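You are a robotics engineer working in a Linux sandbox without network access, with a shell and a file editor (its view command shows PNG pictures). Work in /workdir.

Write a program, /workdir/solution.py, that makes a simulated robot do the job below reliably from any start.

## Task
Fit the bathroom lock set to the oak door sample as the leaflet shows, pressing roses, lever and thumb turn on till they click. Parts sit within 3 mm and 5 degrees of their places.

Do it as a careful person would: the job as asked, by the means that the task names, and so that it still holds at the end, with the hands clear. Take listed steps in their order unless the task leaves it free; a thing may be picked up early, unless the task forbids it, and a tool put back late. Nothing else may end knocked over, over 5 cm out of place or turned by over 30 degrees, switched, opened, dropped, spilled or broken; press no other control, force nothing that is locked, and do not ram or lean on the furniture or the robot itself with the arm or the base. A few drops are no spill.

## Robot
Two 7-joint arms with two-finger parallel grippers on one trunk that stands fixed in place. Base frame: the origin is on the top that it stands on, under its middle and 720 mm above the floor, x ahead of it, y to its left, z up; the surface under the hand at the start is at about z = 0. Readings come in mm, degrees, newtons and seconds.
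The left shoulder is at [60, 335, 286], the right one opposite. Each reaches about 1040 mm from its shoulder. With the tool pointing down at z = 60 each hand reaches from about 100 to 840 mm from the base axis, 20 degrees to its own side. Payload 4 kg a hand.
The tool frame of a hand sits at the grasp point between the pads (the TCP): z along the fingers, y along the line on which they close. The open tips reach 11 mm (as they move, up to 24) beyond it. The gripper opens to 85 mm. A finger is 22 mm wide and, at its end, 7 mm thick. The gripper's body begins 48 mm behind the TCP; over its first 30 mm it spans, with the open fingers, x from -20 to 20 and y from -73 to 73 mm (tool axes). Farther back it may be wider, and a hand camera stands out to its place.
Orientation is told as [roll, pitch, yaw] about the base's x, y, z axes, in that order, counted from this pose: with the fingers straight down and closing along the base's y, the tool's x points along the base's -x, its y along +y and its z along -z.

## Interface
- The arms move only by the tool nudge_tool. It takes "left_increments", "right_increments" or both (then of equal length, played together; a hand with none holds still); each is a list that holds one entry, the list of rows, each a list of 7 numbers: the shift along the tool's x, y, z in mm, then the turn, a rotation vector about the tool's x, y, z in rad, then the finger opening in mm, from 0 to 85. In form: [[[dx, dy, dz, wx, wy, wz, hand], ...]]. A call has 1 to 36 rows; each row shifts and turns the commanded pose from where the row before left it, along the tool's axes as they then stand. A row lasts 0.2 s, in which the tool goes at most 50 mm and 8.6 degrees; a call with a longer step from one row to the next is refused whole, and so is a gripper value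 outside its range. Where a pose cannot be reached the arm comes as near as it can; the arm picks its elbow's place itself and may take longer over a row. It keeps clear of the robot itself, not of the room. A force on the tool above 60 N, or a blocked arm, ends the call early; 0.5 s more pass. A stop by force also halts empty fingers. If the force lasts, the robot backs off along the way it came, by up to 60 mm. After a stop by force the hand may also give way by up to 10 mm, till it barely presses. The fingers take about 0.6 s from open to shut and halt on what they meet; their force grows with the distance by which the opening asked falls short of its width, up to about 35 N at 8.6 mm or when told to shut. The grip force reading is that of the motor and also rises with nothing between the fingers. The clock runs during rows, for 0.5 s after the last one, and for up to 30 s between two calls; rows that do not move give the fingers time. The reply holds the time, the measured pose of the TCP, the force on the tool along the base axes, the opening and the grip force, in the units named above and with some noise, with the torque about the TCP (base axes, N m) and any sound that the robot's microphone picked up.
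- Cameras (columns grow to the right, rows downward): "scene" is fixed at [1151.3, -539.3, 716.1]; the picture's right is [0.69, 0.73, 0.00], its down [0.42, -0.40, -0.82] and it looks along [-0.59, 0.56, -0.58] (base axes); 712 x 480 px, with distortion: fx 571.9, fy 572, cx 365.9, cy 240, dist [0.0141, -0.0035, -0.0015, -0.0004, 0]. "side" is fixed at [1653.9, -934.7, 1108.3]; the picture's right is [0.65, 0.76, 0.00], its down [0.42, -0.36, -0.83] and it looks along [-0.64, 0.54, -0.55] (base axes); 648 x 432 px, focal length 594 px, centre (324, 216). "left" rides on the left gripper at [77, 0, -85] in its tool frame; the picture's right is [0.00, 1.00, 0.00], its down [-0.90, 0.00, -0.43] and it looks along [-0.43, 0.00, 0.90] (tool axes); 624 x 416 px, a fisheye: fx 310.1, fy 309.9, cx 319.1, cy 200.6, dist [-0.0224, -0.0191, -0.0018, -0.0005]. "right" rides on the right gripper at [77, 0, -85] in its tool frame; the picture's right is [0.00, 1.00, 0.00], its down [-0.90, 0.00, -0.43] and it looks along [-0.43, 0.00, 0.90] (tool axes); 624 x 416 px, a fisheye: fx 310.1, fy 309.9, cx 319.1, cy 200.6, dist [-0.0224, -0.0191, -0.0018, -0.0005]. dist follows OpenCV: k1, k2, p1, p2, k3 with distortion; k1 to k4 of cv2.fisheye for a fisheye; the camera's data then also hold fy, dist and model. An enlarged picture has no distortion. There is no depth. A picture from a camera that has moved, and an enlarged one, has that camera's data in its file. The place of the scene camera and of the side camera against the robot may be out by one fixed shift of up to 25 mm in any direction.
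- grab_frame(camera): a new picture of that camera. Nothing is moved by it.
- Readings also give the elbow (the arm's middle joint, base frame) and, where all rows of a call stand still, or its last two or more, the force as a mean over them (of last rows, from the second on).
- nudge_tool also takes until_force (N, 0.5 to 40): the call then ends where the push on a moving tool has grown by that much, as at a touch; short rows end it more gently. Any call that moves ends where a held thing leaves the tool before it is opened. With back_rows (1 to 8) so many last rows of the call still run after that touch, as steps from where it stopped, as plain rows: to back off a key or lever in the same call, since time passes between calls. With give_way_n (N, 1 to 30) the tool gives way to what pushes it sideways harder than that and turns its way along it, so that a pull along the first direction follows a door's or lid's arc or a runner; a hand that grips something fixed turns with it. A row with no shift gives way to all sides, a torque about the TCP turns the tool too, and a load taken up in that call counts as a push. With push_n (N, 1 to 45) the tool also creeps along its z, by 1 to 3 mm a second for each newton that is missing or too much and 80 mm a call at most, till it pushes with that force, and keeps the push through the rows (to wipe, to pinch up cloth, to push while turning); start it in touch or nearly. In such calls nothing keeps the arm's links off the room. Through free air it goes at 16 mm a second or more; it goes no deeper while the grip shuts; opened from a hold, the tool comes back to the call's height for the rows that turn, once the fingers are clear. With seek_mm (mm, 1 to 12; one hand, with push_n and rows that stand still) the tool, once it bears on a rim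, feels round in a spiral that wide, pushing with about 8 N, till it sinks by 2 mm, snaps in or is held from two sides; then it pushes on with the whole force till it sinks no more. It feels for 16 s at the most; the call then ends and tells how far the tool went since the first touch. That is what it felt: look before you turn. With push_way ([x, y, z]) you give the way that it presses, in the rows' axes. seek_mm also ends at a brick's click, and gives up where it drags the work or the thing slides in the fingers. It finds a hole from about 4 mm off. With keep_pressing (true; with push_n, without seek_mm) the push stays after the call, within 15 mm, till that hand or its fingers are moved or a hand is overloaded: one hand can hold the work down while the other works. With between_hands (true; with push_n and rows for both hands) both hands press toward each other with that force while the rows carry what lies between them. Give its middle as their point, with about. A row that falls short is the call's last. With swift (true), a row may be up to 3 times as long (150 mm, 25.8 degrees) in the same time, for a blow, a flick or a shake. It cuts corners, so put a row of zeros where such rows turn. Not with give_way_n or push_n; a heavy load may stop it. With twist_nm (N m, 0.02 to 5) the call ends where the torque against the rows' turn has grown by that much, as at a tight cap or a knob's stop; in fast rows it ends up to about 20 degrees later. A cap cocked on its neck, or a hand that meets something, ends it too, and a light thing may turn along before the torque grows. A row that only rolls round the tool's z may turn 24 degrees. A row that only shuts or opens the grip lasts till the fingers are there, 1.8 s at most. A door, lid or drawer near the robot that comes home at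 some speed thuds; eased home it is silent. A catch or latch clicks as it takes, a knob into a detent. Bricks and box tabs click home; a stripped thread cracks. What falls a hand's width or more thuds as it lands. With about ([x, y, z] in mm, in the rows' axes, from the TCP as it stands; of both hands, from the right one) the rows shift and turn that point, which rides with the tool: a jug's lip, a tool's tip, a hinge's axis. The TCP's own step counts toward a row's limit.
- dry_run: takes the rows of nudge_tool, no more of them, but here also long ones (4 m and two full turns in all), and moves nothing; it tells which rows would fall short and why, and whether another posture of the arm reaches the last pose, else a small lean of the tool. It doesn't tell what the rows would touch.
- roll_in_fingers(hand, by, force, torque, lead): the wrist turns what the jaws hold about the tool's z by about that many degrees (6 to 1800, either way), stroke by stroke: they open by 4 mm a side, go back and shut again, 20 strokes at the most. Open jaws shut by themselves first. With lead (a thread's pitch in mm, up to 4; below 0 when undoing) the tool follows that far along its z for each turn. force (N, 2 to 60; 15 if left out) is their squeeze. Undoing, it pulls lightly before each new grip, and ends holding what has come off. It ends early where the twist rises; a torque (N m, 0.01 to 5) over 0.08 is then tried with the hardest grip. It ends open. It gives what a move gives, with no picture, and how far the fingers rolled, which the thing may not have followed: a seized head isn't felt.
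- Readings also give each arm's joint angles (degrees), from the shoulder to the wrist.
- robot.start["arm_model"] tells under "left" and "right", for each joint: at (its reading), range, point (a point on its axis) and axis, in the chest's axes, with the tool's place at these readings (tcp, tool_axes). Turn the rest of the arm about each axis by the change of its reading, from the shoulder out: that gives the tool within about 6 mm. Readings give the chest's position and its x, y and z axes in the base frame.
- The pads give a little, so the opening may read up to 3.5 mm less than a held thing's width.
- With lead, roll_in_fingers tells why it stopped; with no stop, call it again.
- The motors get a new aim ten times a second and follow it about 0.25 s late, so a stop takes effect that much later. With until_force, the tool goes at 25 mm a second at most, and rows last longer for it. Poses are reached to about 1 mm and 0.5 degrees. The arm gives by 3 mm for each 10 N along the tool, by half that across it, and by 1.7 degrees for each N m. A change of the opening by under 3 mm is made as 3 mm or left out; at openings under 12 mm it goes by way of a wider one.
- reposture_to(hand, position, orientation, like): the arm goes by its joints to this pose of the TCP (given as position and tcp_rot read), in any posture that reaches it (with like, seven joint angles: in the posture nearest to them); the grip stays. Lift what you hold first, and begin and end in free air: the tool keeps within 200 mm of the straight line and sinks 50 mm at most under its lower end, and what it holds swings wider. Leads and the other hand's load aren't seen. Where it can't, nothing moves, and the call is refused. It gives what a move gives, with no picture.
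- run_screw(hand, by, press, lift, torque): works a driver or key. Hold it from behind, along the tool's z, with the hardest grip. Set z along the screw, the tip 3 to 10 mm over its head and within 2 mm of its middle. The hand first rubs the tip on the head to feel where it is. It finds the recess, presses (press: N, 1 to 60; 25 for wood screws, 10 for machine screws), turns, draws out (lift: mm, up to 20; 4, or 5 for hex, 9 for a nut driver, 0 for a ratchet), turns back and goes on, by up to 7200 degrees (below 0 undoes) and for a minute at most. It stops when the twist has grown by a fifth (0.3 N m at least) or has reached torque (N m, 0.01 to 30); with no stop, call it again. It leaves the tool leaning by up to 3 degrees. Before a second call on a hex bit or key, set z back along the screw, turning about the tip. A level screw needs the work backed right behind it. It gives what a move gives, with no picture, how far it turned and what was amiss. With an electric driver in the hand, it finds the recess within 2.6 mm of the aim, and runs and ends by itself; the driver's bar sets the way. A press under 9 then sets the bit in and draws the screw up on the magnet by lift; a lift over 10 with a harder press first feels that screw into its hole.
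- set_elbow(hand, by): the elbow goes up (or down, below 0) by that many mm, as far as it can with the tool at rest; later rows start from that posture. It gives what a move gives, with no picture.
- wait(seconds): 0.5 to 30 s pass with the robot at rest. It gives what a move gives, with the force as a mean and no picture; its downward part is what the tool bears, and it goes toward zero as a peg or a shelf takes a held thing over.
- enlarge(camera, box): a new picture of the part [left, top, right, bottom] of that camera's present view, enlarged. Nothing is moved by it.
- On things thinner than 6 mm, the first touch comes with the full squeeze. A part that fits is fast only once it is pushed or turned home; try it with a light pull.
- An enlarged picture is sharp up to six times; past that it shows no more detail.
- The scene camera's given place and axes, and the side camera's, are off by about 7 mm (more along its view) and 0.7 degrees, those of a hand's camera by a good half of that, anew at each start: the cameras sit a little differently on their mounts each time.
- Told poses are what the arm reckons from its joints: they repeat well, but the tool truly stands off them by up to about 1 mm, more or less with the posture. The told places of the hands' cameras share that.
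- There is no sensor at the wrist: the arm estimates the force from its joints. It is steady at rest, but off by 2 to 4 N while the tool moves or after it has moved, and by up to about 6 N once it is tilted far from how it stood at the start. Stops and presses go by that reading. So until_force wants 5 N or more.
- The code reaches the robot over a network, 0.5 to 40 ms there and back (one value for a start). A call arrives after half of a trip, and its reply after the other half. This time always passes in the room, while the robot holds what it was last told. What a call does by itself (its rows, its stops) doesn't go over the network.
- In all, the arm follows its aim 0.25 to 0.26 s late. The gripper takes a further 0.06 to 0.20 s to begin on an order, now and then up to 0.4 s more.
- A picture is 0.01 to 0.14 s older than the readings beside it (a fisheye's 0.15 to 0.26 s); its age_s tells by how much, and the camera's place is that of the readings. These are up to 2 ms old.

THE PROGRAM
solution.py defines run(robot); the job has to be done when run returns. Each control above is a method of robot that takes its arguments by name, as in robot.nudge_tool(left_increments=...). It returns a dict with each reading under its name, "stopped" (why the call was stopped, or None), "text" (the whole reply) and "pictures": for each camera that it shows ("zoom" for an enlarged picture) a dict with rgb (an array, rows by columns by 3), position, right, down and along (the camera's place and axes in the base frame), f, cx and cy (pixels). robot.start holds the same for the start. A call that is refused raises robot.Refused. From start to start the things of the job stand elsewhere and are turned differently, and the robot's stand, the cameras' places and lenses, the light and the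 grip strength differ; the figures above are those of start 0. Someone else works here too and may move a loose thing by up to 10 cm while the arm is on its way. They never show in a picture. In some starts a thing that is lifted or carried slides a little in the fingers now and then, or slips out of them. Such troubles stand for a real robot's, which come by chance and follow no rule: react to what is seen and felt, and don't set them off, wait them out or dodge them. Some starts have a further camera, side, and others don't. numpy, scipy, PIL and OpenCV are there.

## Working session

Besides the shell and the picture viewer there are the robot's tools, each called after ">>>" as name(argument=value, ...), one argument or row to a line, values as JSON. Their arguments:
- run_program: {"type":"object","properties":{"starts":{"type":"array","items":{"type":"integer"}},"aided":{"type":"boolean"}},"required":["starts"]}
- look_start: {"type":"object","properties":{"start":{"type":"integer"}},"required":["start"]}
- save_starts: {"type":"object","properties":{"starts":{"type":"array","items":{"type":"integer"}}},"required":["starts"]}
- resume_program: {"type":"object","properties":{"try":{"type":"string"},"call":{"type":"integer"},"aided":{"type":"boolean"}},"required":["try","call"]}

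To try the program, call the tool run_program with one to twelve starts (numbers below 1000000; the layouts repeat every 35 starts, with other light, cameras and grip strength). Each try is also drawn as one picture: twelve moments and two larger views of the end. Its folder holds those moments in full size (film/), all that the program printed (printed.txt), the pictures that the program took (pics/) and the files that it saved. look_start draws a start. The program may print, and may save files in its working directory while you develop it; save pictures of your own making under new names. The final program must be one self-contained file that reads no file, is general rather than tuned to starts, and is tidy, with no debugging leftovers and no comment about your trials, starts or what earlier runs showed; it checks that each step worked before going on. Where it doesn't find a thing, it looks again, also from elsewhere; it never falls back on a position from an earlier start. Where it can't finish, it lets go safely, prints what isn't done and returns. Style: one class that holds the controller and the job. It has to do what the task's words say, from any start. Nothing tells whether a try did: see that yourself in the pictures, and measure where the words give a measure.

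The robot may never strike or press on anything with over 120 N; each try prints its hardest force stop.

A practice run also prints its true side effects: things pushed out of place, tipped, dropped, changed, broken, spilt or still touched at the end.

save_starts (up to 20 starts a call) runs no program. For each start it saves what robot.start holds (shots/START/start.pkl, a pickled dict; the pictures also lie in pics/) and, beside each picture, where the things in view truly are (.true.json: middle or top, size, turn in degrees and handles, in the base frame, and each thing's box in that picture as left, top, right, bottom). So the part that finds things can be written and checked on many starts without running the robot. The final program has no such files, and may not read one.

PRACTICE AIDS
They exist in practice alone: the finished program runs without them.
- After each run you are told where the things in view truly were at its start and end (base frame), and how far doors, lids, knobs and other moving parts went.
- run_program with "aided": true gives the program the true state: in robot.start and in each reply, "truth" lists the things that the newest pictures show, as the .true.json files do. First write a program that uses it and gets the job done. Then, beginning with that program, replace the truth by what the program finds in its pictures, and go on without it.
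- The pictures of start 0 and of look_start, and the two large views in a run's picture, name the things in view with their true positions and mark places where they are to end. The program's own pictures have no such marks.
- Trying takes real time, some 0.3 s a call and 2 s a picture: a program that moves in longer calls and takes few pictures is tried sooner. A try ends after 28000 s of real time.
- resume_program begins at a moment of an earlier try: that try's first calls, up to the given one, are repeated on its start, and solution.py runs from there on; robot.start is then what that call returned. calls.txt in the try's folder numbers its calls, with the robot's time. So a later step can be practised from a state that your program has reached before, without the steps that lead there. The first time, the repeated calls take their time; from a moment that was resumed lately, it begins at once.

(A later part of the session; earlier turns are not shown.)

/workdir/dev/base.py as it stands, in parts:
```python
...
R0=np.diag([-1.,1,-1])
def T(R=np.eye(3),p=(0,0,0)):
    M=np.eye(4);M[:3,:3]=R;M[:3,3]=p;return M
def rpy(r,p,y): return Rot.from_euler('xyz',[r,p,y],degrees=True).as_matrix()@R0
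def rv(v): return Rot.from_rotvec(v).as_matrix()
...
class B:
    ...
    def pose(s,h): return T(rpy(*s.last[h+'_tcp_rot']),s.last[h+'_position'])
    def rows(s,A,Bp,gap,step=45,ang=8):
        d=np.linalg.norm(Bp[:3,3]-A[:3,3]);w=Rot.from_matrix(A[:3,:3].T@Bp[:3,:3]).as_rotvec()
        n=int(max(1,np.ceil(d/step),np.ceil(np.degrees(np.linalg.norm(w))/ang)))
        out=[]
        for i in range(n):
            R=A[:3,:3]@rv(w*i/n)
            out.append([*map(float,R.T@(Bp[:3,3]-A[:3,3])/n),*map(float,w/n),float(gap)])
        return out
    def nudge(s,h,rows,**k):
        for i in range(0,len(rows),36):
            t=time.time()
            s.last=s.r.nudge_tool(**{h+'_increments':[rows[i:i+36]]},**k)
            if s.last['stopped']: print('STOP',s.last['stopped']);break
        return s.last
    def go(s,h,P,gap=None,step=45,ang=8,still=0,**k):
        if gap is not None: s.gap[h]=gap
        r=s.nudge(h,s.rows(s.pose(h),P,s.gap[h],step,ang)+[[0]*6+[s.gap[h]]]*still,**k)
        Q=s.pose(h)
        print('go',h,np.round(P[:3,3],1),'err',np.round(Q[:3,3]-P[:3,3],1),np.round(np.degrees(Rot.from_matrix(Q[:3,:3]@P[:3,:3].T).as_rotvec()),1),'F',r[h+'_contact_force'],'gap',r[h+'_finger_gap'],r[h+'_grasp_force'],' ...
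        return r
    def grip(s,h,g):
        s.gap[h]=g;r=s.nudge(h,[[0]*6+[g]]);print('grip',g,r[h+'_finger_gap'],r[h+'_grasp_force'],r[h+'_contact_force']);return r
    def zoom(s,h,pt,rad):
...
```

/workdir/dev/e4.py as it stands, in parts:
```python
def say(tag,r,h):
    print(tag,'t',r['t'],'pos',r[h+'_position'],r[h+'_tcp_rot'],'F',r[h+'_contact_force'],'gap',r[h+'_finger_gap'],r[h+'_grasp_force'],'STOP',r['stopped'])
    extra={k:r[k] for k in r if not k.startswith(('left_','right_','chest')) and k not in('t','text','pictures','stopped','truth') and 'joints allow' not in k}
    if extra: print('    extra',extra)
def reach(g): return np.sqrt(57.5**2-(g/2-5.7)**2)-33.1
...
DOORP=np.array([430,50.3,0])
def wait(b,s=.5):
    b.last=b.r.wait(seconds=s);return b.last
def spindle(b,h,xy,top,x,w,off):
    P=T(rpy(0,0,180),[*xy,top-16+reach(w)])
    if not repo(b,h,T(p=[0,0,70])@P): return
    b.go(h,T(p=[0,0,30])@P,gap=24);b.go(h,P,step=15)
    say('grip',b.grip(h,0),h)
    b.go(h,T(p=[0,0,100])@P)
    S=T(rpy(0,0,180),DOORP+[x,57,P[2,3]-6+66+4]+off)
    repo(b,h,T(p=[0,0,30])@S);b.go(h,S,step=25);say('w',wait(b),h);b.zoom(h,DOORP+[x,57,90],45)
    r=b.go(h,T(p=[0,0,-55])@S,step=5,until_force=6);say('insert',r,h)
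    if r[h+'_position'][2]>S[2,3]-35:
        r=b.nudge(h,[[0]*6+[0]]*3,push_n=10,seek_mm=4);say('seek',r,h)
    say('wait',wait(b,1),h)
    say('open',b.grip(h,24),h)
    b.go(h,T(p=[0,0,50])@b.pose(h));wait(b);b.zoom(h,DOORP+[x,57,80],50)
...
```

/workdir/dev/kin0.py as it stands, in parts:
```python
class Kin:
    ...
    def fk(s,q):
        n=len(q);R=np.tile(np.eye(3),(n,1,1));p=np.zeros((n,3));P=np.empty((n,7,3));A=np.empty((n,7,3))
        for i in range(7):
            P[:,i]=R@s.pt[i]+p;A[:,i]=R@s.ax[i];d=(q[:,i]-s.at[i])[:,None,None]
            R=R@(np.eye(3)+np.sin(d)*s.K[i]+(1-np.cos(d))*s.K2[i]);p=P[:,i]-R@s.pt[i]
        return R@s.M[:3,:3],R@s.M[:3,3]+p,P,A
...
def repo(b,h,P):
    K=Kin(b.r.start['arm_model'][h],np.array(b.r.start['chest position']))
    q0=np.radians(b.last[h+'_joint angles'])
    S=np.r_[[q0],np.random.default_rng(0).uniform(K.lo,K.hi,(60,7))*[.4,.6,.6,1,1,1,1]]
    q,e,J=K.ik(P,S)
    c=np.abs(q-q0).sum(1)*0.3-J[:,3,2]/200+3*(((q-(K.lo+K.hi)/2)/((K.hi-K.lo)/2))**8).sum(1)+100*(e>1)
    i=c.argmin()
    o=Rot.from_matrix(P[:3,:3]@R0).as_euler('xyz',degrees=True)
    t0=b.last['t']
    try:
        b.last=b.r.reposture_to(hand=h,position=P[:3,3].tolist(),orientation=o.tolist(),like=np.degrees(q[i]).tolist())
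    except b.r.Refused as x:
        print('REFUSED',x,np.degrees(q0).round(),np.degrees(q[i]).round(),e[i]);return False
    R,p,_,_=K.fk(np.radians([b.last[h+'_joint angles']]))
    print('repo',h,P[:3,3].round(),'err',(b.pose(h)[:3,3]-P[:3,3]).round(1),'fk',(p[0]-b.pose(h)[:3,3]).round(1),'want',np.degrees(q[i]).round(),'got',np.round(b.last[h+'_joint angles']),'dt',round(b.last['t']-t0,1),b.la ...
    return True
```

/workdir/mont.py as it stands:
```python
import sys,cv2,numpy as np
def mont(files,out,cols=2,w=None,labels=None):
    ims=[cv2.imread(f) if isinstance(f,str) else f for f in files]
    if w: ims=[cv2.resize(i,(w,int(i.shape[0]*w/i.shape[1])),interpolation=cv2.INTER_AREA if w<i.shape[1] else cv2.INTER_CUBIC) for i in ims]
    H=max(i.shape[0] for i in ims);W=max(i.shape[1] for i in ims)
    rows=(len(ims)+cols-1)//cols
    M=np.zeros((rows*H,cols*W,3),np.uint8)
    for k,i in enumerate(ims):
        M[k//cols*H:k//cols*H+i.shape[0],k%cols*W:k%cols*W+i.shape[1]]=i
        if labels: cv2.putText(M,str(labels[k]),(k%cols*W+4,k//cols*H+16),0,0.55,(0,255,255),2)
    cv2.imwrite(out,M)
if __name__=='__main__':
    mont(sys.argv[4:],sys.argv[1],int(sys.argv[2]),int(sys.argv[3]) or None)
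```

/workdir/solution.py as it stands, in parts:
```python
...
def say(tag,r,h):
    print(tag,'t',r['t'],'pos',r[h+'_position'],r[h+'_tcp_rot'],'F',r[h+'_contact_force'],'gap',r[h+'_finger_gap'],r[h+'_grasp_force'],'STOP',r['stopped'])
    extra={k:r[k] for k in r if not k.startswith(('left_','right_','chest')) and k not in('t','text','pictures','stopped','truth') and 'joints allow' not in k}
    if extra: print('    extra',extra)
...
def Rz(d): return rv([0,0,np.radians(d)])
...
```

```bash
cd /workdir; cut -c1-250 runs/008_start0/printed.txt | head -24; python mont.py v/a.png 4 400 runs/008_start0/pics/0*_zoom.png;  ls runs/008_start0/pics
```

```text
repo right [ 300. -280.  300.] err [ 0.  -0.7  0.4] fk [0.1 0.4 0.1] want [  33.   -8.   18.  115.    3.   73. -136.] got [  34.   -9.   20.  115.    3.   73. -136.] dt 2.8 None []
repo left [105. 115. 164.] err [-0.5 -0.2  0.2] fk [ 0.4 -0.4 -0.1] want [ -33.   -9. -100.  135.  -13.   44.  -58.] got [ -34.   -8. -102.  135.  -12.   44.  -59.] dt 4.2 None []
go left [105.  115.  124.4] err [0.6 0.2 0.2] [ 0.1  0.1 -0.1] F [-0.6, -0.9, 0.0] gap 23.8 0.1 q [-51.0, -16.6, -112.6, 139.6, -26.0, 36.9, -41.0] t 91.5
go left [105.  115.   94.4] err [ 0.1 -0.1 -0.5] [ 0.  -0.4  0.4] F [-0.6, -1.0, -1.3] gap 23.8 0.1 q [-61.4, -21.2, -123.0, 142.9, -36.4, 30.1, -31.4] t 92.6
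grip 0 8.2 34.3 [-0.6, -1.0, -1.2]
grip t 93.8 pos [105.1, 114.9, 94.0] [0.1, 0.4, -179.6] F [-0.6, -1.0, -1.2] gap 8.2 34.3 STOP None
go left [105.  115.  194.4] err [0.3 0.  0.4] [-0.1  0.1 -0.1] F [1.4, -0.2, -2.0] gap 8.2 35.3 q [-22.1, 6.5, -102.2, 131.4, 8.1, 50.2, -85.3] t 95.5
repo left [385. 107. 188.] err [ 0.   0.4 -0.2] fk [0.1 0.8 0.1] want [ -2.  28. -51. 105.  25.  59. -60.] got [ -2.  28. -50. 105.  25.  59. -59.] dt 3.0 None []
go left [385.  107.3 158.4] err [-0.2 -0.3 -0.7] [0.  0.  0.2] F [-1.4, -1.5, -0.6] gap 8.2 35.0 q [0.8, 30.4, -47.8, 108.2, 27.7, 53.7, -61.9] t 99.5
w t 100.5 pos [384.8, 107.0, 158.8] [0.0, 0.0, -179.7] F [-0.9, -0.9, -0.5] gap 8.2 34.5 STOP None
zoom [237, 125, 399, 287] 3.65 times; it has an f, cx and cy of its own (624, 624, 3)
go left [385.  107.3 103.4] err [ 0.1 -0.1 -0.3] [ 0.   0.  -0.3] F [-0.6, -0.2, 0.2] gap 8.2 35.3 q [5.0, 35.4, -42.3, 112.2, 33.2, 45.2, -66.0] t 103.5
insert t 103.5 pos [385.1, 107.2, 103.1] [0.0, 0.0, 179.7] F [-0.6, -0.2, 0.2] gap 8.2 35.3 STOP None
wait t 105.0 pos [385.1, 107.3, 103.5] [0.0, 0.0, 179.8] F [-0.5, -0.2, 0.3] gap 8.2 35.0 STOP None
grip 24 24.2 0.2 [-0.5, -0.1, 0.6]
open t 106.0 pos [385.1, 107.2, 103.5] [0.0, 0.0, 179.8] F [-0.5, -0.1, 0.6] gap 24.2 0.2 STOP None
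go left [385.1 107.2 153.5] err [-0.2 -0.4  0.5] [-0.  -0.1 -0. ] F [1.3, 0.0, -0.9] gap 24.2 0.1 q [1.1, 30.8, -47.5, 108.5, 28.2, 53.0, -61.9] t 106.9
zoom [229, 114, 406, 290] 3.31 times; it has an f, cx and cy of its own (624, 624, 3)
repo left [105.  50. 156.] err [ 0.1 -0.3  0.1] fk [-0.1 -0.3 -0.1] want [ 46.  14. -41. 127.  14.  43. -96.] got [ 47.  14. -40. 127.  13.  43. -96.] dt 2.8 None []
go left [105.   50.  116.3] err [-0.3 -0.1 -0.5] [-0.1  0.3 -0.2] F [1.8, 0.1, -0.1] gap 24.2 0.0 q [51.6, 19.8, -35.6, 130.8, 19.8, 34.4, -101.9] t 111.5
go left [105.   50.   86.3] err [-0.2  0.4  0.4] [ 0.2 -0.  -0.2] F [0.0, 1.2, 0.6] gap 24.2 0.0 q [57.0, 24.0, -30.3, 132.9, 25.5, 28.7, -107.5] t 112.5
grip 0 5.9 33.7 [0.1, 0.8, 1.0]
grip t 113.6 pos [104.8, 50.5, 86.7] [-0.2, 0.1, 179.8] F [0.1, 0.8, 1.0] gap 5.9 33.7 STOP None
go left [105.   50.  186.3] err [-0.3  0.4  0.2] [-0.1  0.1  0.2] F [0.4, 0.4, -0.4] gap 5.9 33.8 q [44.1, 9.6, -40.8, 124.0, 8.1, 48.9, -90.1] t 114.9
060_zoom.json
060_zoom.png
073_zoom.json
073_zoom.png
080_zoom.json
080_zoom.png
091_zoom.json
091_zoom.png
099_zoom.json
099_zoom.png
```

View /workdir/v/a.png

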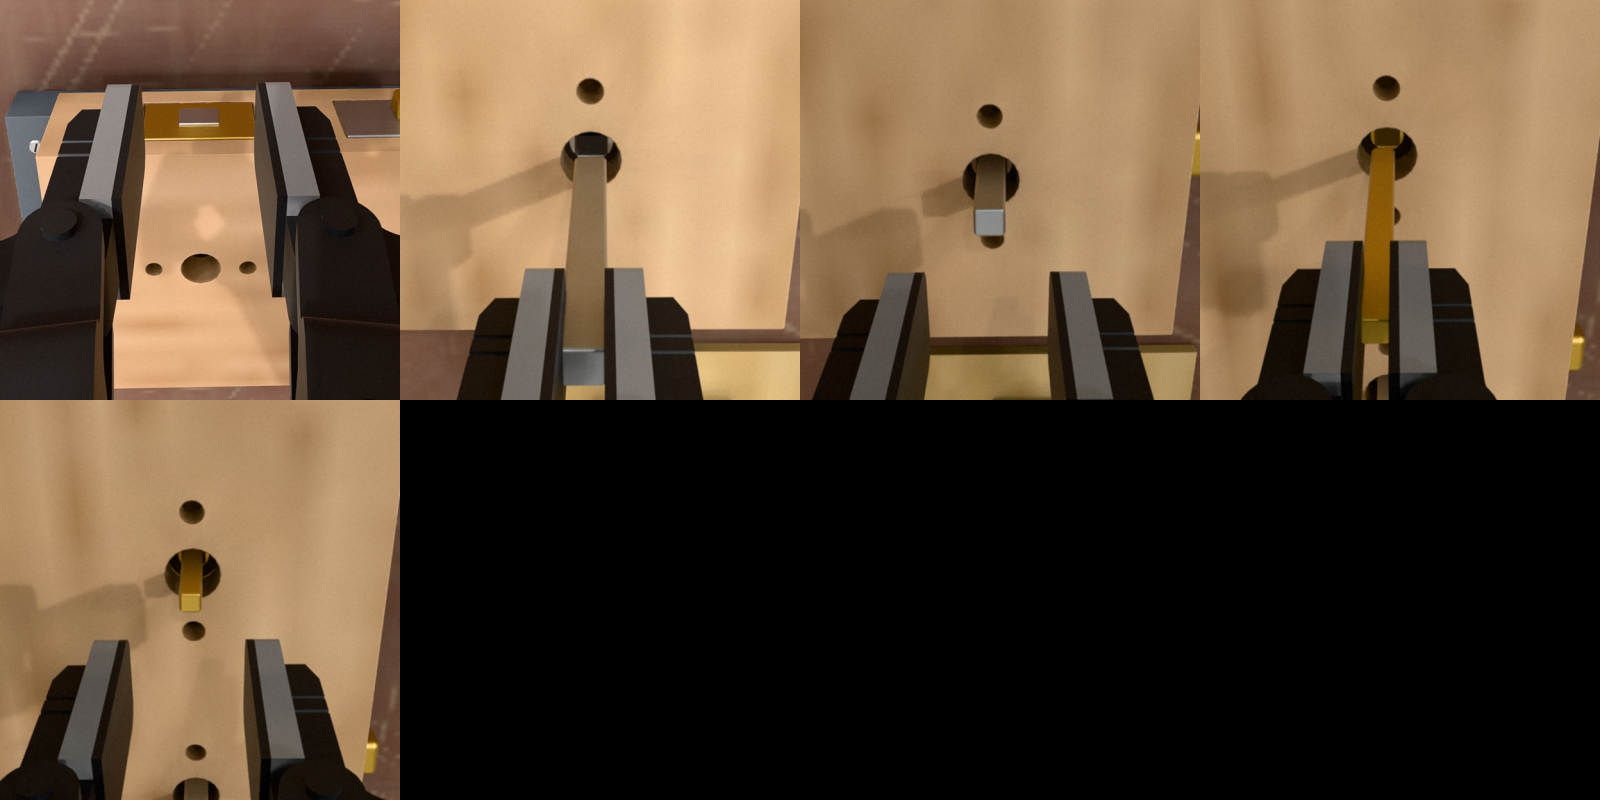

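```bash
cd /workdir; tail -1 runs/008_start0/calls.txt; python - <<'EOF'
s=open('dev/e4.py').read()
open('dev/h0.py','w').write(s[:s.index('def spindle')])
EOF
cat > dev/e5.py <<'EOF'
def exact(b,h,S,tol=.35):
    for i in range(8):
        e=b.pose(h)[:3,3]-S[:3,3]
        if np.linalg.norm(e[:2])<tol: break
        b.nudge(h,b.rows(b.pose(h),T(p=[0,0,3])@S,b.gap[h])+b.rows(T(p=[0,0,3])@S,S,b.gap[h]));
    print('exact',i,e.round(2))
def run(robot):
    np.set_printoptions(suppress=True,linewidth=200)
    b=B(robot);b.gap['left']=24;h='right'
    repo(b,'left',T(rpy(0,0,180),[250,260,330]))
    P=T(rpy(0,0,76),[780,-72,10.5+reach(52)])
    repo(b,h,T(p=[0,0,100])@P);b.go(h,T(p=[0,0,30])@P,gap=70);wait(b);b.zoom(h,[780,-72,15],50);b.go(h,P,step=15)
    say('grip',b.grip(h,0),h)
    b.go(h,T(p=[0,0,150])@P)
    S=T(rpy(0,0,0),DOORP+[-45,57,P[2,3]+66+3])
    repo(b,h,T(p=[0,0,50])@S);b.go(h,S,step=25);say('w',wait(b),h);b.zoom(h,DOORP+[-45,57,75],50)
    for off,ang in [((0,0),0),((1,0),0),((0,1),0),((0,-1.5),0),((2,0),0),((0,0),1.5),((0,0),3),((0,0),-3),((0,0),5)]:
        Q=T(rpy(0,0,ang),S[:3,3]+[*off,0]);b.go(h,Q)
        p=b.last[h+'_position'],b.last[h+'_tcp_rot']
        r=b.nudge(h,[[0,0,1.5,0,0,0,0]]*5,until_force=6);print(off,ang,p);say('   down',r,h)
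        b.go(h,T(p=[0,0,2])@S)
    b.go(h,S)
    r=b.nudge(h,[[0,0,1.5,0,0,0,0]]*5,until_force=6);say('down',r,h)
    r=b.nudge(h,[[0]*7]*3,push_n=10,seek_mm=3);say('seek',r,h)
    for f in (10,20,30,40):
        r=b.nudge(h,[[0]*7]*5,push_n=f);say('push %d'%f,r,h)
    say('open',b.grip(h,66),h)
    b.go(h,T(p=[0,0,60])@b.pose(h));wait(b);b.zoom(h,DOORP+[-45,57,75],50)
EOF
cat dev/base.py dev/kin0.py dev/h0.py dev/e5.py > solution.py
```

```text
79 132.7 s enlarge
```

>>> resume_program(
  try="008_start0",
  call=79,
  aided=true,
)

```text
start 0: the program ran to its end; ended at 215 s after 50 calls; force stops 0; side effects: none; picture: runs/009_start0/film.png
truly, at the start (base frame, mm): tubular latch middle [304.0, -29.0, 11.0], turned 103.0 degrees; thick spindle middle [105.0, 115.0, 46.0], turned 0.0 degrees; tubular bolt middle [168.0, -47.0, 10.0], turned 21.0 degrees; thin spindle middle [105.0, 50.0, 42.0], turned 0.0 degrees; door rose middle [780.0, -72.0, 9.0], turned 76.0 degrees; door rose middle [635.0, 165.0, 10.0], turned -174.0 degrees; lever handle middle [724.0, 96.0, 24.0], turned 8.0 degrees; thumb turn middle [488.0, -36.0, 10.0], turned 153.0 degrees
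truly, at the end (base frame, mm): tubular latch middle [385.0, 80.0, 44.0], turned 0.0 degrees; thick spindle middle [385.0, 105.0, 52.0], turned 0.0 degrees; tubular bolt middle [470.0, 86.0, 44.0], turned 0.0 degrees; thin spindle middle [470.0, 108.0, 48.0], turned 0.0 degrees; door rose middle [780.0, -72.0, 9.0], turned 76.0 degrees; door rose middle [635.0, 165.0, 10.0], turned -174.0 degrees; lever handle middle [724.0, 96.0, 24.0], turned 8.0 degrees; thumb turn middle [488.0, -36.0, 10.0], turned 153.0 degrees; step ladder middle [430.0, 650.0, 175.0], turned 90.0 degrees
(right hand): the force on the tool changed by as much as was asked; the commanded pose now lies on the row's line, as far along as the tool got
(0, 0) 5 ([388.1, 111.7, 115.6], [0.8, -0.6, 5.0])
   down t 185.2 pos [388.6, 112.0, 115.9] [0.8, -0.7, 5.0] F [1.1, 0.0, 6.5] gap 0.0 25.8 STOP stopped in row 3 (right hand): the force on the tool changed by as much as was asked; the commanded pose now lies on the row's line, as far along as the tool got
    extra {'stopped in row 3 (right hand)': "the force on the tool changed by as much as was asked; the commanded pose now lies on the row's line, as far along as the tool got"}
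go right [385.  107.3 102.2] err [ 2.9  3.7 13.5] [ 0.8 -0.5  0.4] F [1.5, 1.1, 24.9] gap 0.0 25.6 q [40.7, 44.5, -22.5, 80.6, 18.4, 57.6, 113.4] t 185.9
go right [385.  107.3 100.2] err [ 2.7  3.9 15.3] [ 0.7 -0.5 -0.2] F [1.4, 1.0, 46.9] gap 0.0 25.6 q [40.8, 44.5, -22.4, 80.6, 18.5, 57.6, 112.7] t 186.7
STOP stopped in row 4 (right hand): the force on the tool changed by as much as was asked; the commanded pose now lies on the row's line, as far along as the tool got
down t 187.9 pos [389.0, 111.7, 116.0] [0.8, -0.7, -0.2] F [0.0, -0.1, 5.5] gap 0.0 25.3 STOP stopped in row 4 (right hand): the force on the tool changed by as much as was asked; the commanded pose now lies on the row's line, as far along as the tool got
    extra {'stopped in row 4 (right hand)': "the force on the tool changed by as much as was asked; the commanded pose now lies on the row's line, as far along as the tool got"}
seek t 204.7 pos [391.0, 111.7, 116.0] [1.0, -0.5, -0.8] F [-1.0, 0.2, 8.2] gap 0.0 25.7 STOP None
    extra {'the right tool went since the first touch': [2.1, 0.2, 0.1]}
push 10 t 206.2 pos [391.0, 111.5, 116.0] [1.2, -0.5, -0.3] F [-0.6, 0.5, 9.6] gap 0.0 25.7 STOP None
push 20 t 207.8 pos [391.0, 113.6, 115.7] [1.1, -0.7, -0.3] F [-2.2, -0.8, 20.0] gap 0.0 25.3 STOP None
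push 30 t 209.3 pos [391.0, 113.6, 115.7] [1.0, -0.7, -0.2] F [-4.2, -4.0, 30.1] gap 0.0 25.8 STOP None
push 40 t 210.8 pos [391.0, 113.7, 115.6] [1.0, -0.7, -0.2] F [-6.1, -7.1, 40.1] gap 0.0 25.5 STOP None
grip 66 65.5 0.1 [0.4, 0.5, 0.5]
open t 213.1 pos [391.1, 113.7, 115.4] [0.9, -0.5, -0.1] F [0.4, 0.5, 0.5] gap 65.5 0.1 STOP None
go right [391.1 113.7 175.4] err [  0.6  -3.1 -21.2] [ 0.1 -0.1  0. ] F [0.7, 0.5, -0.6] gap 65.5 0.0 q [39.0, 42.3, -25.3, 77.7, 18.8, 63.0, 113.1] t 214.0
zoom [223, 100, 398, 274] 3.32 times; it has an f, cx and cy of its own (624, 624, 3)
```

```bash
cd /workdir; cut -c1-200 runs/009_start0/printed.txt | head -12; python mont.py v/a.png 3 400 $(ls runs/009_start0/pics/*_zoom.png | tail -3)
```

```text
repo left [250. 260. 330.] err [-0.5  0.3  0.3] fk [-0.4  0.3  0.1] want [ 19. -15.  -1. 115.  -0.  80. -20.] got [ 17. -15.  -2. 114.  -0.  80. -19.] dt 2.9 None []
REFUSED it found no way there; nothing moved [  34.   -9.   20.  115.    3.   73. -136.] [   3.   78.   87.    5.  -95.  100. -149.] 312.77520464346964
go right [780.  -72.   61.2] err [-32.3 -14.3  16. ] [ 0.2 -0.3 -1. ] F [0.6, 0.9, 0.4] gap 70.6 0.1 q [19.8, 80.4, 15.9, 3.4, -15.9, 96.0, -123.9] t 140.2
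zoom [185, 159, 358, 331] 3.17 times; it has an f, cx and cy of its own (624, 624, 3)
go right [780.  -72.   31.2] err [-30.5 -12.9  39.3] [ 0.2 -0.5 -1.1] F [0.6, 1.0, -0.3] gap 70.6 0.1 q [19.8, 81.4, 17.3, 2.3, -17.3, 95.8, -124.2] t 142.4
grip 0 0.0 25.7 [0.6, 1.0, -0.3]
grip t 143.8 pos [749.5, -84.9, 70.6] [-0.5, -0.4, 74.9] F [0.6, 1.0, -0.3] gap 0.0 25.7 STOP None
go right [780.  -72.  181.2] err [ -29.5  -13.1 -101.4] [ 0.3 -0.9 -1.1] F [0.8, 0.3, -0.1] gap 0.0 25.4 q [19.8, 80.7, 18.3, 2.1, -18.1, 96.3, -124.2] t 145.7
repo right [385. 107. 150.] err [0.  0.2 0.4] fk [ 0.1 -0.   0.2] want [ 44.  41. -16.  78.  12.  62. 118.] got [ 43.  41. -18.  78.  13.  63. 117.] dt 12.8 None []
go right [385.  107.3 100.2] err [ 1.8  1.7 15.5] [ 0.4 -0.3  0.3] F [-1.8, -5.5, 27.1] gap 0.0 25.2 q [43.2, 43.7, -17.9, 80.8, 14.7, 57.3, 116.0] t 159.7
w t 160.7 pos [386.8, 109.0, 115.7] [0.3, -0.3, 0.3] F [-1.7, -5.5, 27.3] gap 0.0 24.8 STOP None
zoom [209, 123, 420, 335] 2.62 times; it has an f, cx and cy of its own (624, 624, 3)
```

View /workdir/v/a.png

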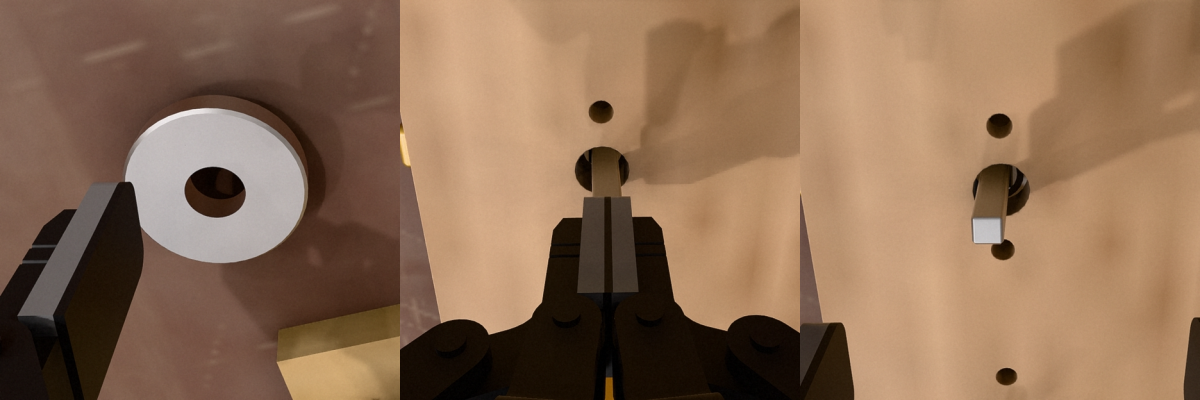

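```bash
cd /workdir; cat >> dev/h0.py <<'EOF'
def Ry(d): return rv([0,np.radians(d),0])
def Rx(d): return rv([np.radians(d),0,0])
def chk(b,h,lo,hi):
    assert lo<b.last[h+'_finger_gap']<hi
EOF
sed -i "s/if s.last\['stopped'\]: print('STOP',s.last\['stopped'\]);break/if s.last['stopped']: break/" dev/base.py
sed -i "s/'STOP',r\['stopped'\])/'STOP',(r['stopped'] or '')[:90])/; s/and 'joints allow' not in k/and 'joints allow' not in k and 'stopped in' not in k/" dev/h0.py
cat > dev/e5.py <<'EOF'
def run(robot):
    np.set_printoptions(suppress=True,linewidth=200)
    b=B(robot);b.gap['left']=24;h='right'
    repo(b,'left',T(rpy(0,0,180),[250,260,330]))
    L=T(Rz(76),[780,-72,9])
    G=T(Rz(20-76)@Ry(-20)@R0,[0,0,3])@T(p=[-5,0,-reach(52)])
    if (G@[11,0,reach(52),1])[2]<-2 or (G@[-11,0,reach(52),1])[2]<-2: G=G@T(p=[10,0,0])
    print([(G@[k*11,0,reach(52),1]) for k in (1,-1)])
    P=L@G
    assert repo(b,h,T(p=[-30,0,100])@P);b.go(h,T(p=[0,0,30])@P,gap=70);wait(b);b.zoom(h,[780,-72,15],50);b.go(h,P,step=15)
    say('grip',b.grip(h,0),h);chk(b,h,45,55)
    G=np.linalg.inv(L)@b.pose(h)
    b.go(h,T(p=[-50,0,150])@P)
    S=T(p=DOORP+[-45,57,66+9+3])
    assert repo(b,h,T(p=[0,0,50])@S@G);b.go(h,S@G,step=25);say('w',wait(b),h);b.zoom(h,DOORP+[-45,57,75],50)
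    for off,ang in [((0,0),0),((1,0),0),((0,1),0),((0,-1.5),0),((2,0),0),((0,0),1.5),((0,0),3),((0,0),-3),((0,0),5)]:
        Q=T(Rz(ang),S[:3,3]+[*off,0]);b.go(h,Q@G)
        A=np.linalg.inv(S)@b.pose(h)@np.linalg.inv(G)
        r=b.nudge(h,b.rows(Q@G,T(p=[0,0,-7])@Q@G,0,1.5),until_force=6)
        E=np.linalg.inv(S)@b.pose(h)@np.linalg.inv(G)
        print('TRY',off,ang,A[:3,3].round(1),np.degrees(Rot.from_matrix(A[:3,:3]).as_rotvec()).round(1),'->',E[:3,3].round(1),r[h+'_contact_force'],bool(r['stopped']))
        b.go(h,T(p=[0,0,2])@S@G)
    b.go(h,S@G)
    way=(b.pose(h)[:3,:3].T@[0,0,-1]).tolist()
    r=b.nudge(h,b.rows(S@G,T(p=[0,0,-7])@S@G,0,1.5),until_force=6);say('down',r,h)
    r=b.nudge(h,[[0]*7]*3,push_n=10,seek_mm=3,push_way=way);say('seek',r,h)
    for f in (10,20,30,40):
        r=b.nudge(h,[[0]*7]*5,push_n=f,push_way=way);say('push %d'%f,r,h);print((np.linalg.inv(S)@b.pose(h)@np.linalg.inv(G))[:3,3])
    say('open',b.grip(h,66),h)
    b.go(h,T(p=[0,0,60])@b.pose(h));wait(b);b.zoom(h,DOORP+[-45,57,75],50)
EOF
cat dev/base.py dev/kin0.py dev/h0.py dev/e5.py > solution.py
```

```text
(no output)
```

>>> resume_program(
  try="008_start0",
  call=79,
  aided=true,
)

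```text
start 0: the program crashed; ended at 146 s after 9 calls; force stops 0; side effects: ds rose0 is still touched; picture: runs/010_start0/film.png
truly, at the start (base frame, mm): tubular latch middle [304.0, -29.0, 11.0], turned 103.0 degrees; thick spindle middle [105.0, 115.0, 46.0], turned 0.0 degrees; tubular bolt middle [168.0, -47.0, 10.0], turned 21.0 degrees; thin spindle middle [105.0, 50.0, 42.0], turned 0.0 degrees; door rose middle [780.0, -72.0, 9.0], turned 76.0 degrees; door rose middle [635.0, 165.0, 10.0], turned -174.0 degrees; lever handle middle [724.0, 96.0, 24.0], turned 8.0 degrees; thumb turn middle [488.0, -36.0, 10.0], turned 153.0 degrees
truly, at the end (base frame, mm): tubular latch middle [385.0, 81.0, 44.0], turned 0.0 degrees; thick spindle middle [385.0, 107.0, 52.0], turned 0.0 degrees; tubular bolt middle [470.0, 86.0, 44.0], turned 0.0 degrees; thin spindle middle [470.0, 108.0, 48.0], turned 0.0 degrees; door rose middle [730.0, -72.0, 160.0], turned 76.0 degrees; door rose middle [635.0, 165.0, 10.0], turned -174.0 degrees; lever handle middle [724.0, 96.0, 24.0], turned 8.0 degrees; thumb turn middle [488.0, -36.0, 10.0], turned 153.0 degrees; lock set leaflet middle [810.0, 311.0, 133.0], turned 0.0 degrees; step ladder middle [430.0, 650.0, 175.0], turned 90.0 degrees
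repo left [250. 260. 330.] err [-0.6 -0.1 -0.1] fk [0.1 0.1 0.2] want [ 19. -15.  -1. 115.  -0.  80. -20.] got [ 18. -15.  -2. 114.  -0.  80. -20.] dt 2.8 None []
[array([-3.15281667,  4.67424294,  0.94787914,  1.        ]), array([  8.40751112, -12.46464783,   8.47232229,   1.        ])]
repo right [748. -73. 133.] err [-0.3 -0.3 -0.5] fk [-0.5 -0.2 -0.5] want [  41.   59.   51.   60.  -52.   59. -154.] got [  41.   60.   52.   60.  -53.   60. -154.] dt 3.8 None []
go right [777.8 -72.8  63.2] err [-0.1  0.   0.5] [ 0.2 -0.2 -0.3] F [0.4, -1.3, 0.6] gap 70.6 0.1 q [36.9, 67.3, 48.6, 54.4, -55.1, 55.9, -153.9] t 140.7
zoom [212, 93, 425, 305] 2.67 times; it has an f, cx and cy of its own (624, 624, 3)
go right [777.8 -72.8  33.2] err [ 0.4  0.  -0.5] [ 0.2 -0.2 -0.2] F [1.2, 0.0, 1.4] gap 70.6 0.1 q [36.6, 69.5, 47.2, 55.1, -56.2, 52.9, -152.8] t 143.0
grip 0 51.9 34.5 [1.1, -0.3, 0.8]
grip t 144.6 pos [778.0, -72.8, 32.6] [0.1, -20.1, 20.2] F [1.1, -0.3, 0.8] gap 51.9 34.5 STOP 
go right [727.8 -72.8 183.2] err [-0.2  0.5  0.2] [-0.3  0.1 -0.2] F [0.2, -0.7, -0.2] gap 51.9 34.6 q [43.2, 54.8, 54.0, 61.1, -49.9, 63.5, -155.3] t 146.1
REFUSED it found no way there; nothing moved [  43.   55.   54.   61.  -50.   64. -155.] [77. 48. 29. 70. -2. 74. 69.] 1.3282819274715641e-13
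Traceback (most recent call last):
  File "solution.py", line 117, in run
    assert repo(b,h,T(p=[0,0,50])@S@G);b.go(h,S@G,step=25);say('w',wait(b),h);b.zoom(h,DOORP+[-45,57,75],50)
           ~~~~^^^^^^^^^^^^^^^^^^^^^^^
AssertionError
```

```bash
cd /workdir; d=$(ls -d runs/* | tail -1); grep -v "^go " $d/printed.txt | cut -c1-220 | head -16; python mont.py v/a.png 3 400 $(ls $d/pics/*_zoom.png | tail -3)
```

```text
repo left [250. 260. 330.] err [-0.6 -0.1 -0.1] fk [0.1 0.1 0.2] want [ 19. -15.  -1. 115.  -0.  80. -20.] got [ 18. -15.  -2. 114.  -0.  80. -20.] dt 2.8 None []
[array([-3.15281667,  4.67424294,  0.94787914,  1.        ]), array([  8.40751112, -12.46464783,   8.47232229,   1.        ])]
repo right [748. -73. 133.] err [-0.3 -0.3 -0.5] fk [-0.5 -0.2 -0.5] want [  41.   59.   51.   60.  -52.   59. -154.] got [  41.   60.   52.   60.  -53.   60. -154.] dt 3.8 None []
zoom [212, 93, 425, 305] 2.67 times; it has an f, cx and cy of its own (624, 624, 3)
grip 0 51.9 34.5 [1.1, -0.3, 0.8]
grip t 144.6 pos [778.0, -72.8, 32.6] [0.1, -20.1, 20.2] F [1.1, -0.3, 0.8] gap 51.9 34.5 STOP 
REFUSED it found no way there; nothing moved [  43.   55.   54.   61.  -50.   64. -155.] [77. 48. 29. 70. -2. 74. 69.] 1.3282819274715641e-13
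Traceback (most recent call last):
  File "solution.py", line 117, in run
    assert repo(b,h,T(p=[0,0,50])@S@G);b.go(h,S@G,step=25);say('w',wait(b),h);b.zoom(h,DOORP+[-45,57,75],50)
           ~~~~^^^^^^^^^^^^^^^^^^^^^^^
AssertionError
```

View /workdir/v/a.png

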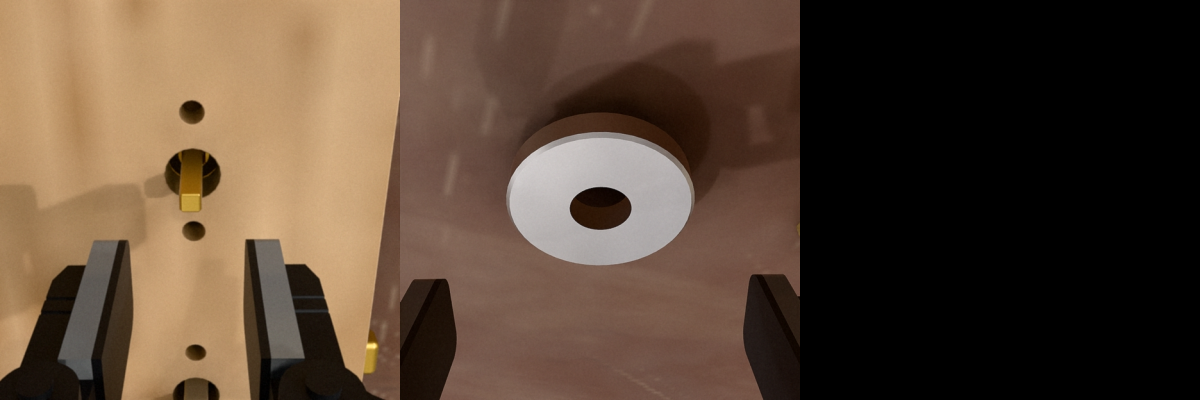

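```bash
cd /workdir; python - <<'EOF'
s=open('dev/e5.py').read()
a=s.index("    repo(b,'left'");c=s.index("    S=T(p=DOORP")
s=s[:a]+"""    b.gap[h]=0
    G=np.linalg.inv(T(Rz(76),[780,-72,9]))@T(rpy(0.1,-20.1,20.2),[778.0,-72.8,32.6])
"""+s[c:]
s=s.replace("    assert repo(b,h,T(p=[0,0,50])@S@G);","""    K=Kin(b.r.start['arm_model'][h],np.array(b.r.start['chest position']))
    q=np.linspace([43,55,54,61,-50,64,-155],[77,48,29,70,-2,74,69],12);print(K.fk(np.radians(q))[1].round())
    print(b.r.start['arm_model'][h]['range'])
    repo(b,'left',T(rpy(0,0,180),[250,330,400]))
    assert repo(b,h,T(p=[0,0,50])@S@G) or repo(b,h,T(p=[0,0,130])@S@G)
    """)
open('dev/e5b.py','w').write(s)
EOF
tail -2 runs/010_start0/calls.txt; cat dev/base.py dev/kin0.py dev/h0.py dev/e5b.py > solution.py
```

```text
86 144.6 s nudge_tool
87 146.1 s nudge_tool
```

>>> resume_program(
  try="010_start0",
  call=87,
  aided=true,
)

```text
start 0: the program ran to its end; ended at 211 s after 43 calls; force stops 0; side effects: none; picture: runs/011_start0/film.png
truly, at the start (base frame, mm): tubular latch middle [304.0, -29.0, 11.0], turned 103.0 degrees; thick spindle middle [105.0, 115.0, 46.0], turned 0.0 degrees; tubular bolt middle [168.0, -47.0, 10.0], turned 21.0 degrees; thin spindle middle [105.0, 50.0, 42.0], turned 0.0 degrees; door rose middle [780.0, -72.0, 9.0], turned 76.0 degrees; door rose middle [635.0, 165.0, 10.0], turned -174.0 degrees; lever handle middle [724.0, 96.0, 24.0], turned 8.0 degrees; thumb turn middle [488.0, -36.0, 10.0], turned 153.0 degrees
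truly, at the end (base frame, mm): tubular latch middle [385.0, 81.0, 44.0], turned 0.0 degrees; thick spindle middle [384.0, 107.0, 52.0], turned 0.0 degrees; tubular bolt middle [470.0, 86.0, 44.0], turned 0.0 degrees; thin spindle middle [470.0, 108.0, 48.0], turned 0.0 degrees; door rose middle [385.0, 107.0, 66.0], turned 0.0 degrees; door rose middle [635.0, 165.0, 10.0], turned -174.0 degrees; lever handle middle [724.0, 96.0, 24.0], turned 8.0 degrees; thumb turn middle [488.0, -36.0, 10.0], turned 153.0 degrees; step ladder middle [430.0, 650.0, 175.0], turned 90.0 degrees
.8
TRY (0, 0) 3 [0.3 0.2 1.1] [ 0.1 -0.1  2.7] -> [ 0.2 -1.  -4.6] [1.4, -1.1, 2.8] False
go right [383.7 109.  103.6] err [ 0.3  0.6 -1.7] [-0.  -0.   0.5] F [1.3, 0.2, -0.9] gap 51.5 34.5 q [75.1, 51.0, 23.4, 72.5, 0.4, 67.3, 66.0] t 183.0
go right [383.8 109.1 101.6] err [-0.6 -0.3  0. ] [-0.   0.1  0.1] F [1.5, 1.5, -1.0] gap 51.5 35.3 q [74.8, 51.6, 23.8, 71.4, -0.6, 68.8, 63.6] t 183.8
TRY (0, 0) -3 [-0.7 -0.3 -0. ] [-0.1  0.1 -2.9] -> [-0.4  0.1 -4.7] [0.9, 0.6, 4.6] False
go right [383.7 109.  103.6] err [-0.1 -0.  -2.4] [-0.3 -0.2 -0.2] F [1.4, 0.5, 0.0] gap 51.5 34.6 q [75.2, 51.2, 23.4, 72.3, 0.6, 67.6, 65.1] t 186.0
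go right [383.6 108.9 101.6] err [0.  0.5 0.1] [-0.1  0.1  0. ] F [0.9, 0.3, -0.3] gap 51.5 34.6 q [75.1, 50.0, 22.1, 74.3, 2.2, 65.1, 68.9] t 186.8
TRY (0, 0) 5 [-0.1  0.4  0.1] [-0.1  0.2  5. ] -> [ 0.   0.4 -2. ] [0.7, 0.6, 0.5] True
go right [383.7 109.  103.6] err [-0.1 -0.5 -0.3] [ 0.1 -0.1  0. ] F [1.3, -0.2, -0.2] gap 51.5 34.8 q [74.8, 50.6, 22.8, 72.7, 1.0, 67.3, 65.2] t 189.1
go right [383.7 109.  101.6] err [-0.2 -0.4  0.4] [ 0.1 -0.   0. ] F [1.3, -0.2, 0.1] gap 51.5 34.0 q [74.8, 50.7, 22.7, 72.8, 1.0, 67.1, 65.2] t 189.8
down t 191.4 pos [383.9, 109.0, 95.1] [0.2, -20.0, -55.8] F [1.0, -0.9, 0.6] gap 51.5 34.4 STOP 
seek t 201.4 pos [382.4, 109.2, 90.7] [1.5, -19.5, -55.7] F [0.8, 1.3, 2.8] gap 51.5 34.4 STOP stopped in row 3 (right hand): it sank and bears again, or is held from two sides; the com
    extra {'the right tool went since the first touch': [-0.8, -0.5, 0.3]}
push 10 t 202.9 pos [382.9, 109.8, 90.2] [1.5, -19.5, -55.7] F [-0.1, 0.2, 9.1] gap 51.5 34.3 STOP 
[ -0.51553103   1.27701016 -11.41342317]
push 20 t 204.4 pos [382.9, 109.7, 89.3] [0.9, -19.5, -55.5] F [-1.4, -2.8, 18.7] gap 51.5 34.4 STOP 
    extra {'heard': 'snap'}
[ -0.70788937   1.04529664 -12.31835741]
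push 30 t 206.0 pos [382.9, 109.7, 89.3] [0.9, -19.5, -55.5] F [-4.2, -6.3, 29.7] gap 51.5 34.8 STOP 
[ -0.70788937   1.04529664 -12.31835741]
push 40 t 207.5 pos [382.9, 109.7, 89.2] [0.7, -19.5, -55.4] F [-6.3, -9.1, 40.0] gap 51.5 34.8 STOP 
[ -0.77110084   1.0020108  -12.41947614]
grip 66 65.5 0.0 [0.9, 1.1, 0.2]
open t 209.1 pos [382.8, 109.7, 89.1] [0.5, -19.5, -55.3] F [0.9, 1.1, 0.2] gap 65.5 0.0 STOP 
go right [382.8 109.7 149.1] err [ -1.2  -0.6 -20.6] [ 0.8 -0.7 -0. ] F [2.0, 0.6, 0.6] gap 65.5 0.0 q [74.1, 47.3, 20.6, 73.7, 3.3, 67.7, 64.2] t 210.0
zoom [216, 93, 423, 300] 2.76 times; it has an f, cx and cy of its own (624, 624, 3)
```

```bash
cd /workdir; d=$(ls -d runs/* | tail -1); grep -v "^go " $d/printed.txt | cut -c1-220 | head -30
```

```text
[[727. -74. 182.]
 [695. -46. 173.]
 [663. -20. 165.]
 [630.   2. 158.]
 [598.  22. 153.]
 [565.  39. 149.]
 [533.  54. 147.]
 [502.  66. 146.]
 [471.  77. 146.]
 [442.  86. 147.]
 [414.  94. 150.]
 [388. 101. 153.]]
[[-175.0, 175.0], [-126.0, 126.0], [-175.0, 175.0], [2.0, 145.0], [-175.0, 175.0], [-117.0, 117.0], [-175.0, 175.0]]
repo left [250. 330. 400.] err [ 0.  -0.2  0.3] fk [0.1 0.2 0. ] want [ 17. -18.  11. 103.   3.  94.  -6.] got [ 17. -18.  11. 104.   3.  94.  -7.] dt 1.5 None []
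repo right [384. 109. 152.] err [-0.1  0.4  0.5] fk [-0.1  0.2  0.1] want [77. 48. 29. 70. -2. 74. 69.] got [76. 48. 25. 70.  0. 73. 68.] dt 11.9 None []
w t 161.6 pos [383.8, 108.6, 100.9] [0.1, -20.0, -55.8] F [1.5, 0.1, 0.3] gap 51.9 34.7 STOP 
zoom [200, 118, 438, 357] 2.22 times; it has an f, cx and cy of its own (624, 624, 3)
TRY (0, 0) 0 [-0.1 -0.4 -0. ] [0.1 0.1 0. ] -> [-0.5  0.6 -6.8] [0.1, 1.3, 0.2] False
TRY (1, 0) 0 [0.9 0.  0. ] [-0.5  0.1  0.1] -> [-0.2  0.1 -7. ] [1.0, 0.4, -0.5] False
TRY (0, 1) 0 [ 0.8  1.4 -0.3] [0.2 0.1 0.1] -> [ 0.5  1.6 -2.3] [0.9, 0.0, 0.6] True
TRY (0, -1.5) 0 [ 0.6 -1.5 -0.4] [-0.2 -0.2  0. ] -> [-0.1 -0.2 -7.1] [1.7, 1.3, -0.1] False
TRY (2, 0) 0 [ 3.   0.1 -0.7] [-0.1  0.  -0.2] -> [ 2.6  0.4 -1.6] [1.5, -0.8, 0.5] True
TRY (0, 0) 1.5 [-1.1 -0.7 -0. ] [-0.1  0.2  1.6] -> [-0.6  0.2 -1.9] [0.7, -0.8, -0.5] True
TRY (0, 0) 3 [0.3 0.2 1.1] [ 0.1 -0.1  2.7] -> [ 0.2 -1.  -4.6] [1.4, -1.1, 2.8] False
TRY (0, 0) -3 [-0.7 -0.3 -0. ] [-0.1  0.1 -2.9] -> [-0.4  0.1 -4.7] [0.9, 0.6, 4.6] False
TRY (0, 0) 5 [-0.1  0.4  0.1] [-0.1  0.2  5. ] -> [ 0.   0.4 -2. ] [0.7, 0.6, 0.5] True
down t 191.4 pos [383.9, 109.0, 95.1] [0.2, -20.0, -55.8] F [1.0, -0.9, 0.6] gap 51.5 34.4 STOP 
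seek t 201.4 pos [382.4, 109.2, 90.7] [1.5, -19.5, -55.7] F [0.8, 1.3, 2.8] gap 51.5 34.4 STOP stopped in row 3 (right hand): it sank and bears again, or is held from two sides; the com
    extra {'the right tool went since the first touch': [-0.8, -0.5, 0.3]}
push 10 t 202.9 pos [382.9, 109.8, 90.2] [1.5, -19.5, -55.7] F [-0.1, 0.2, 9.1] gap 51.5 34.3 STOP 
```

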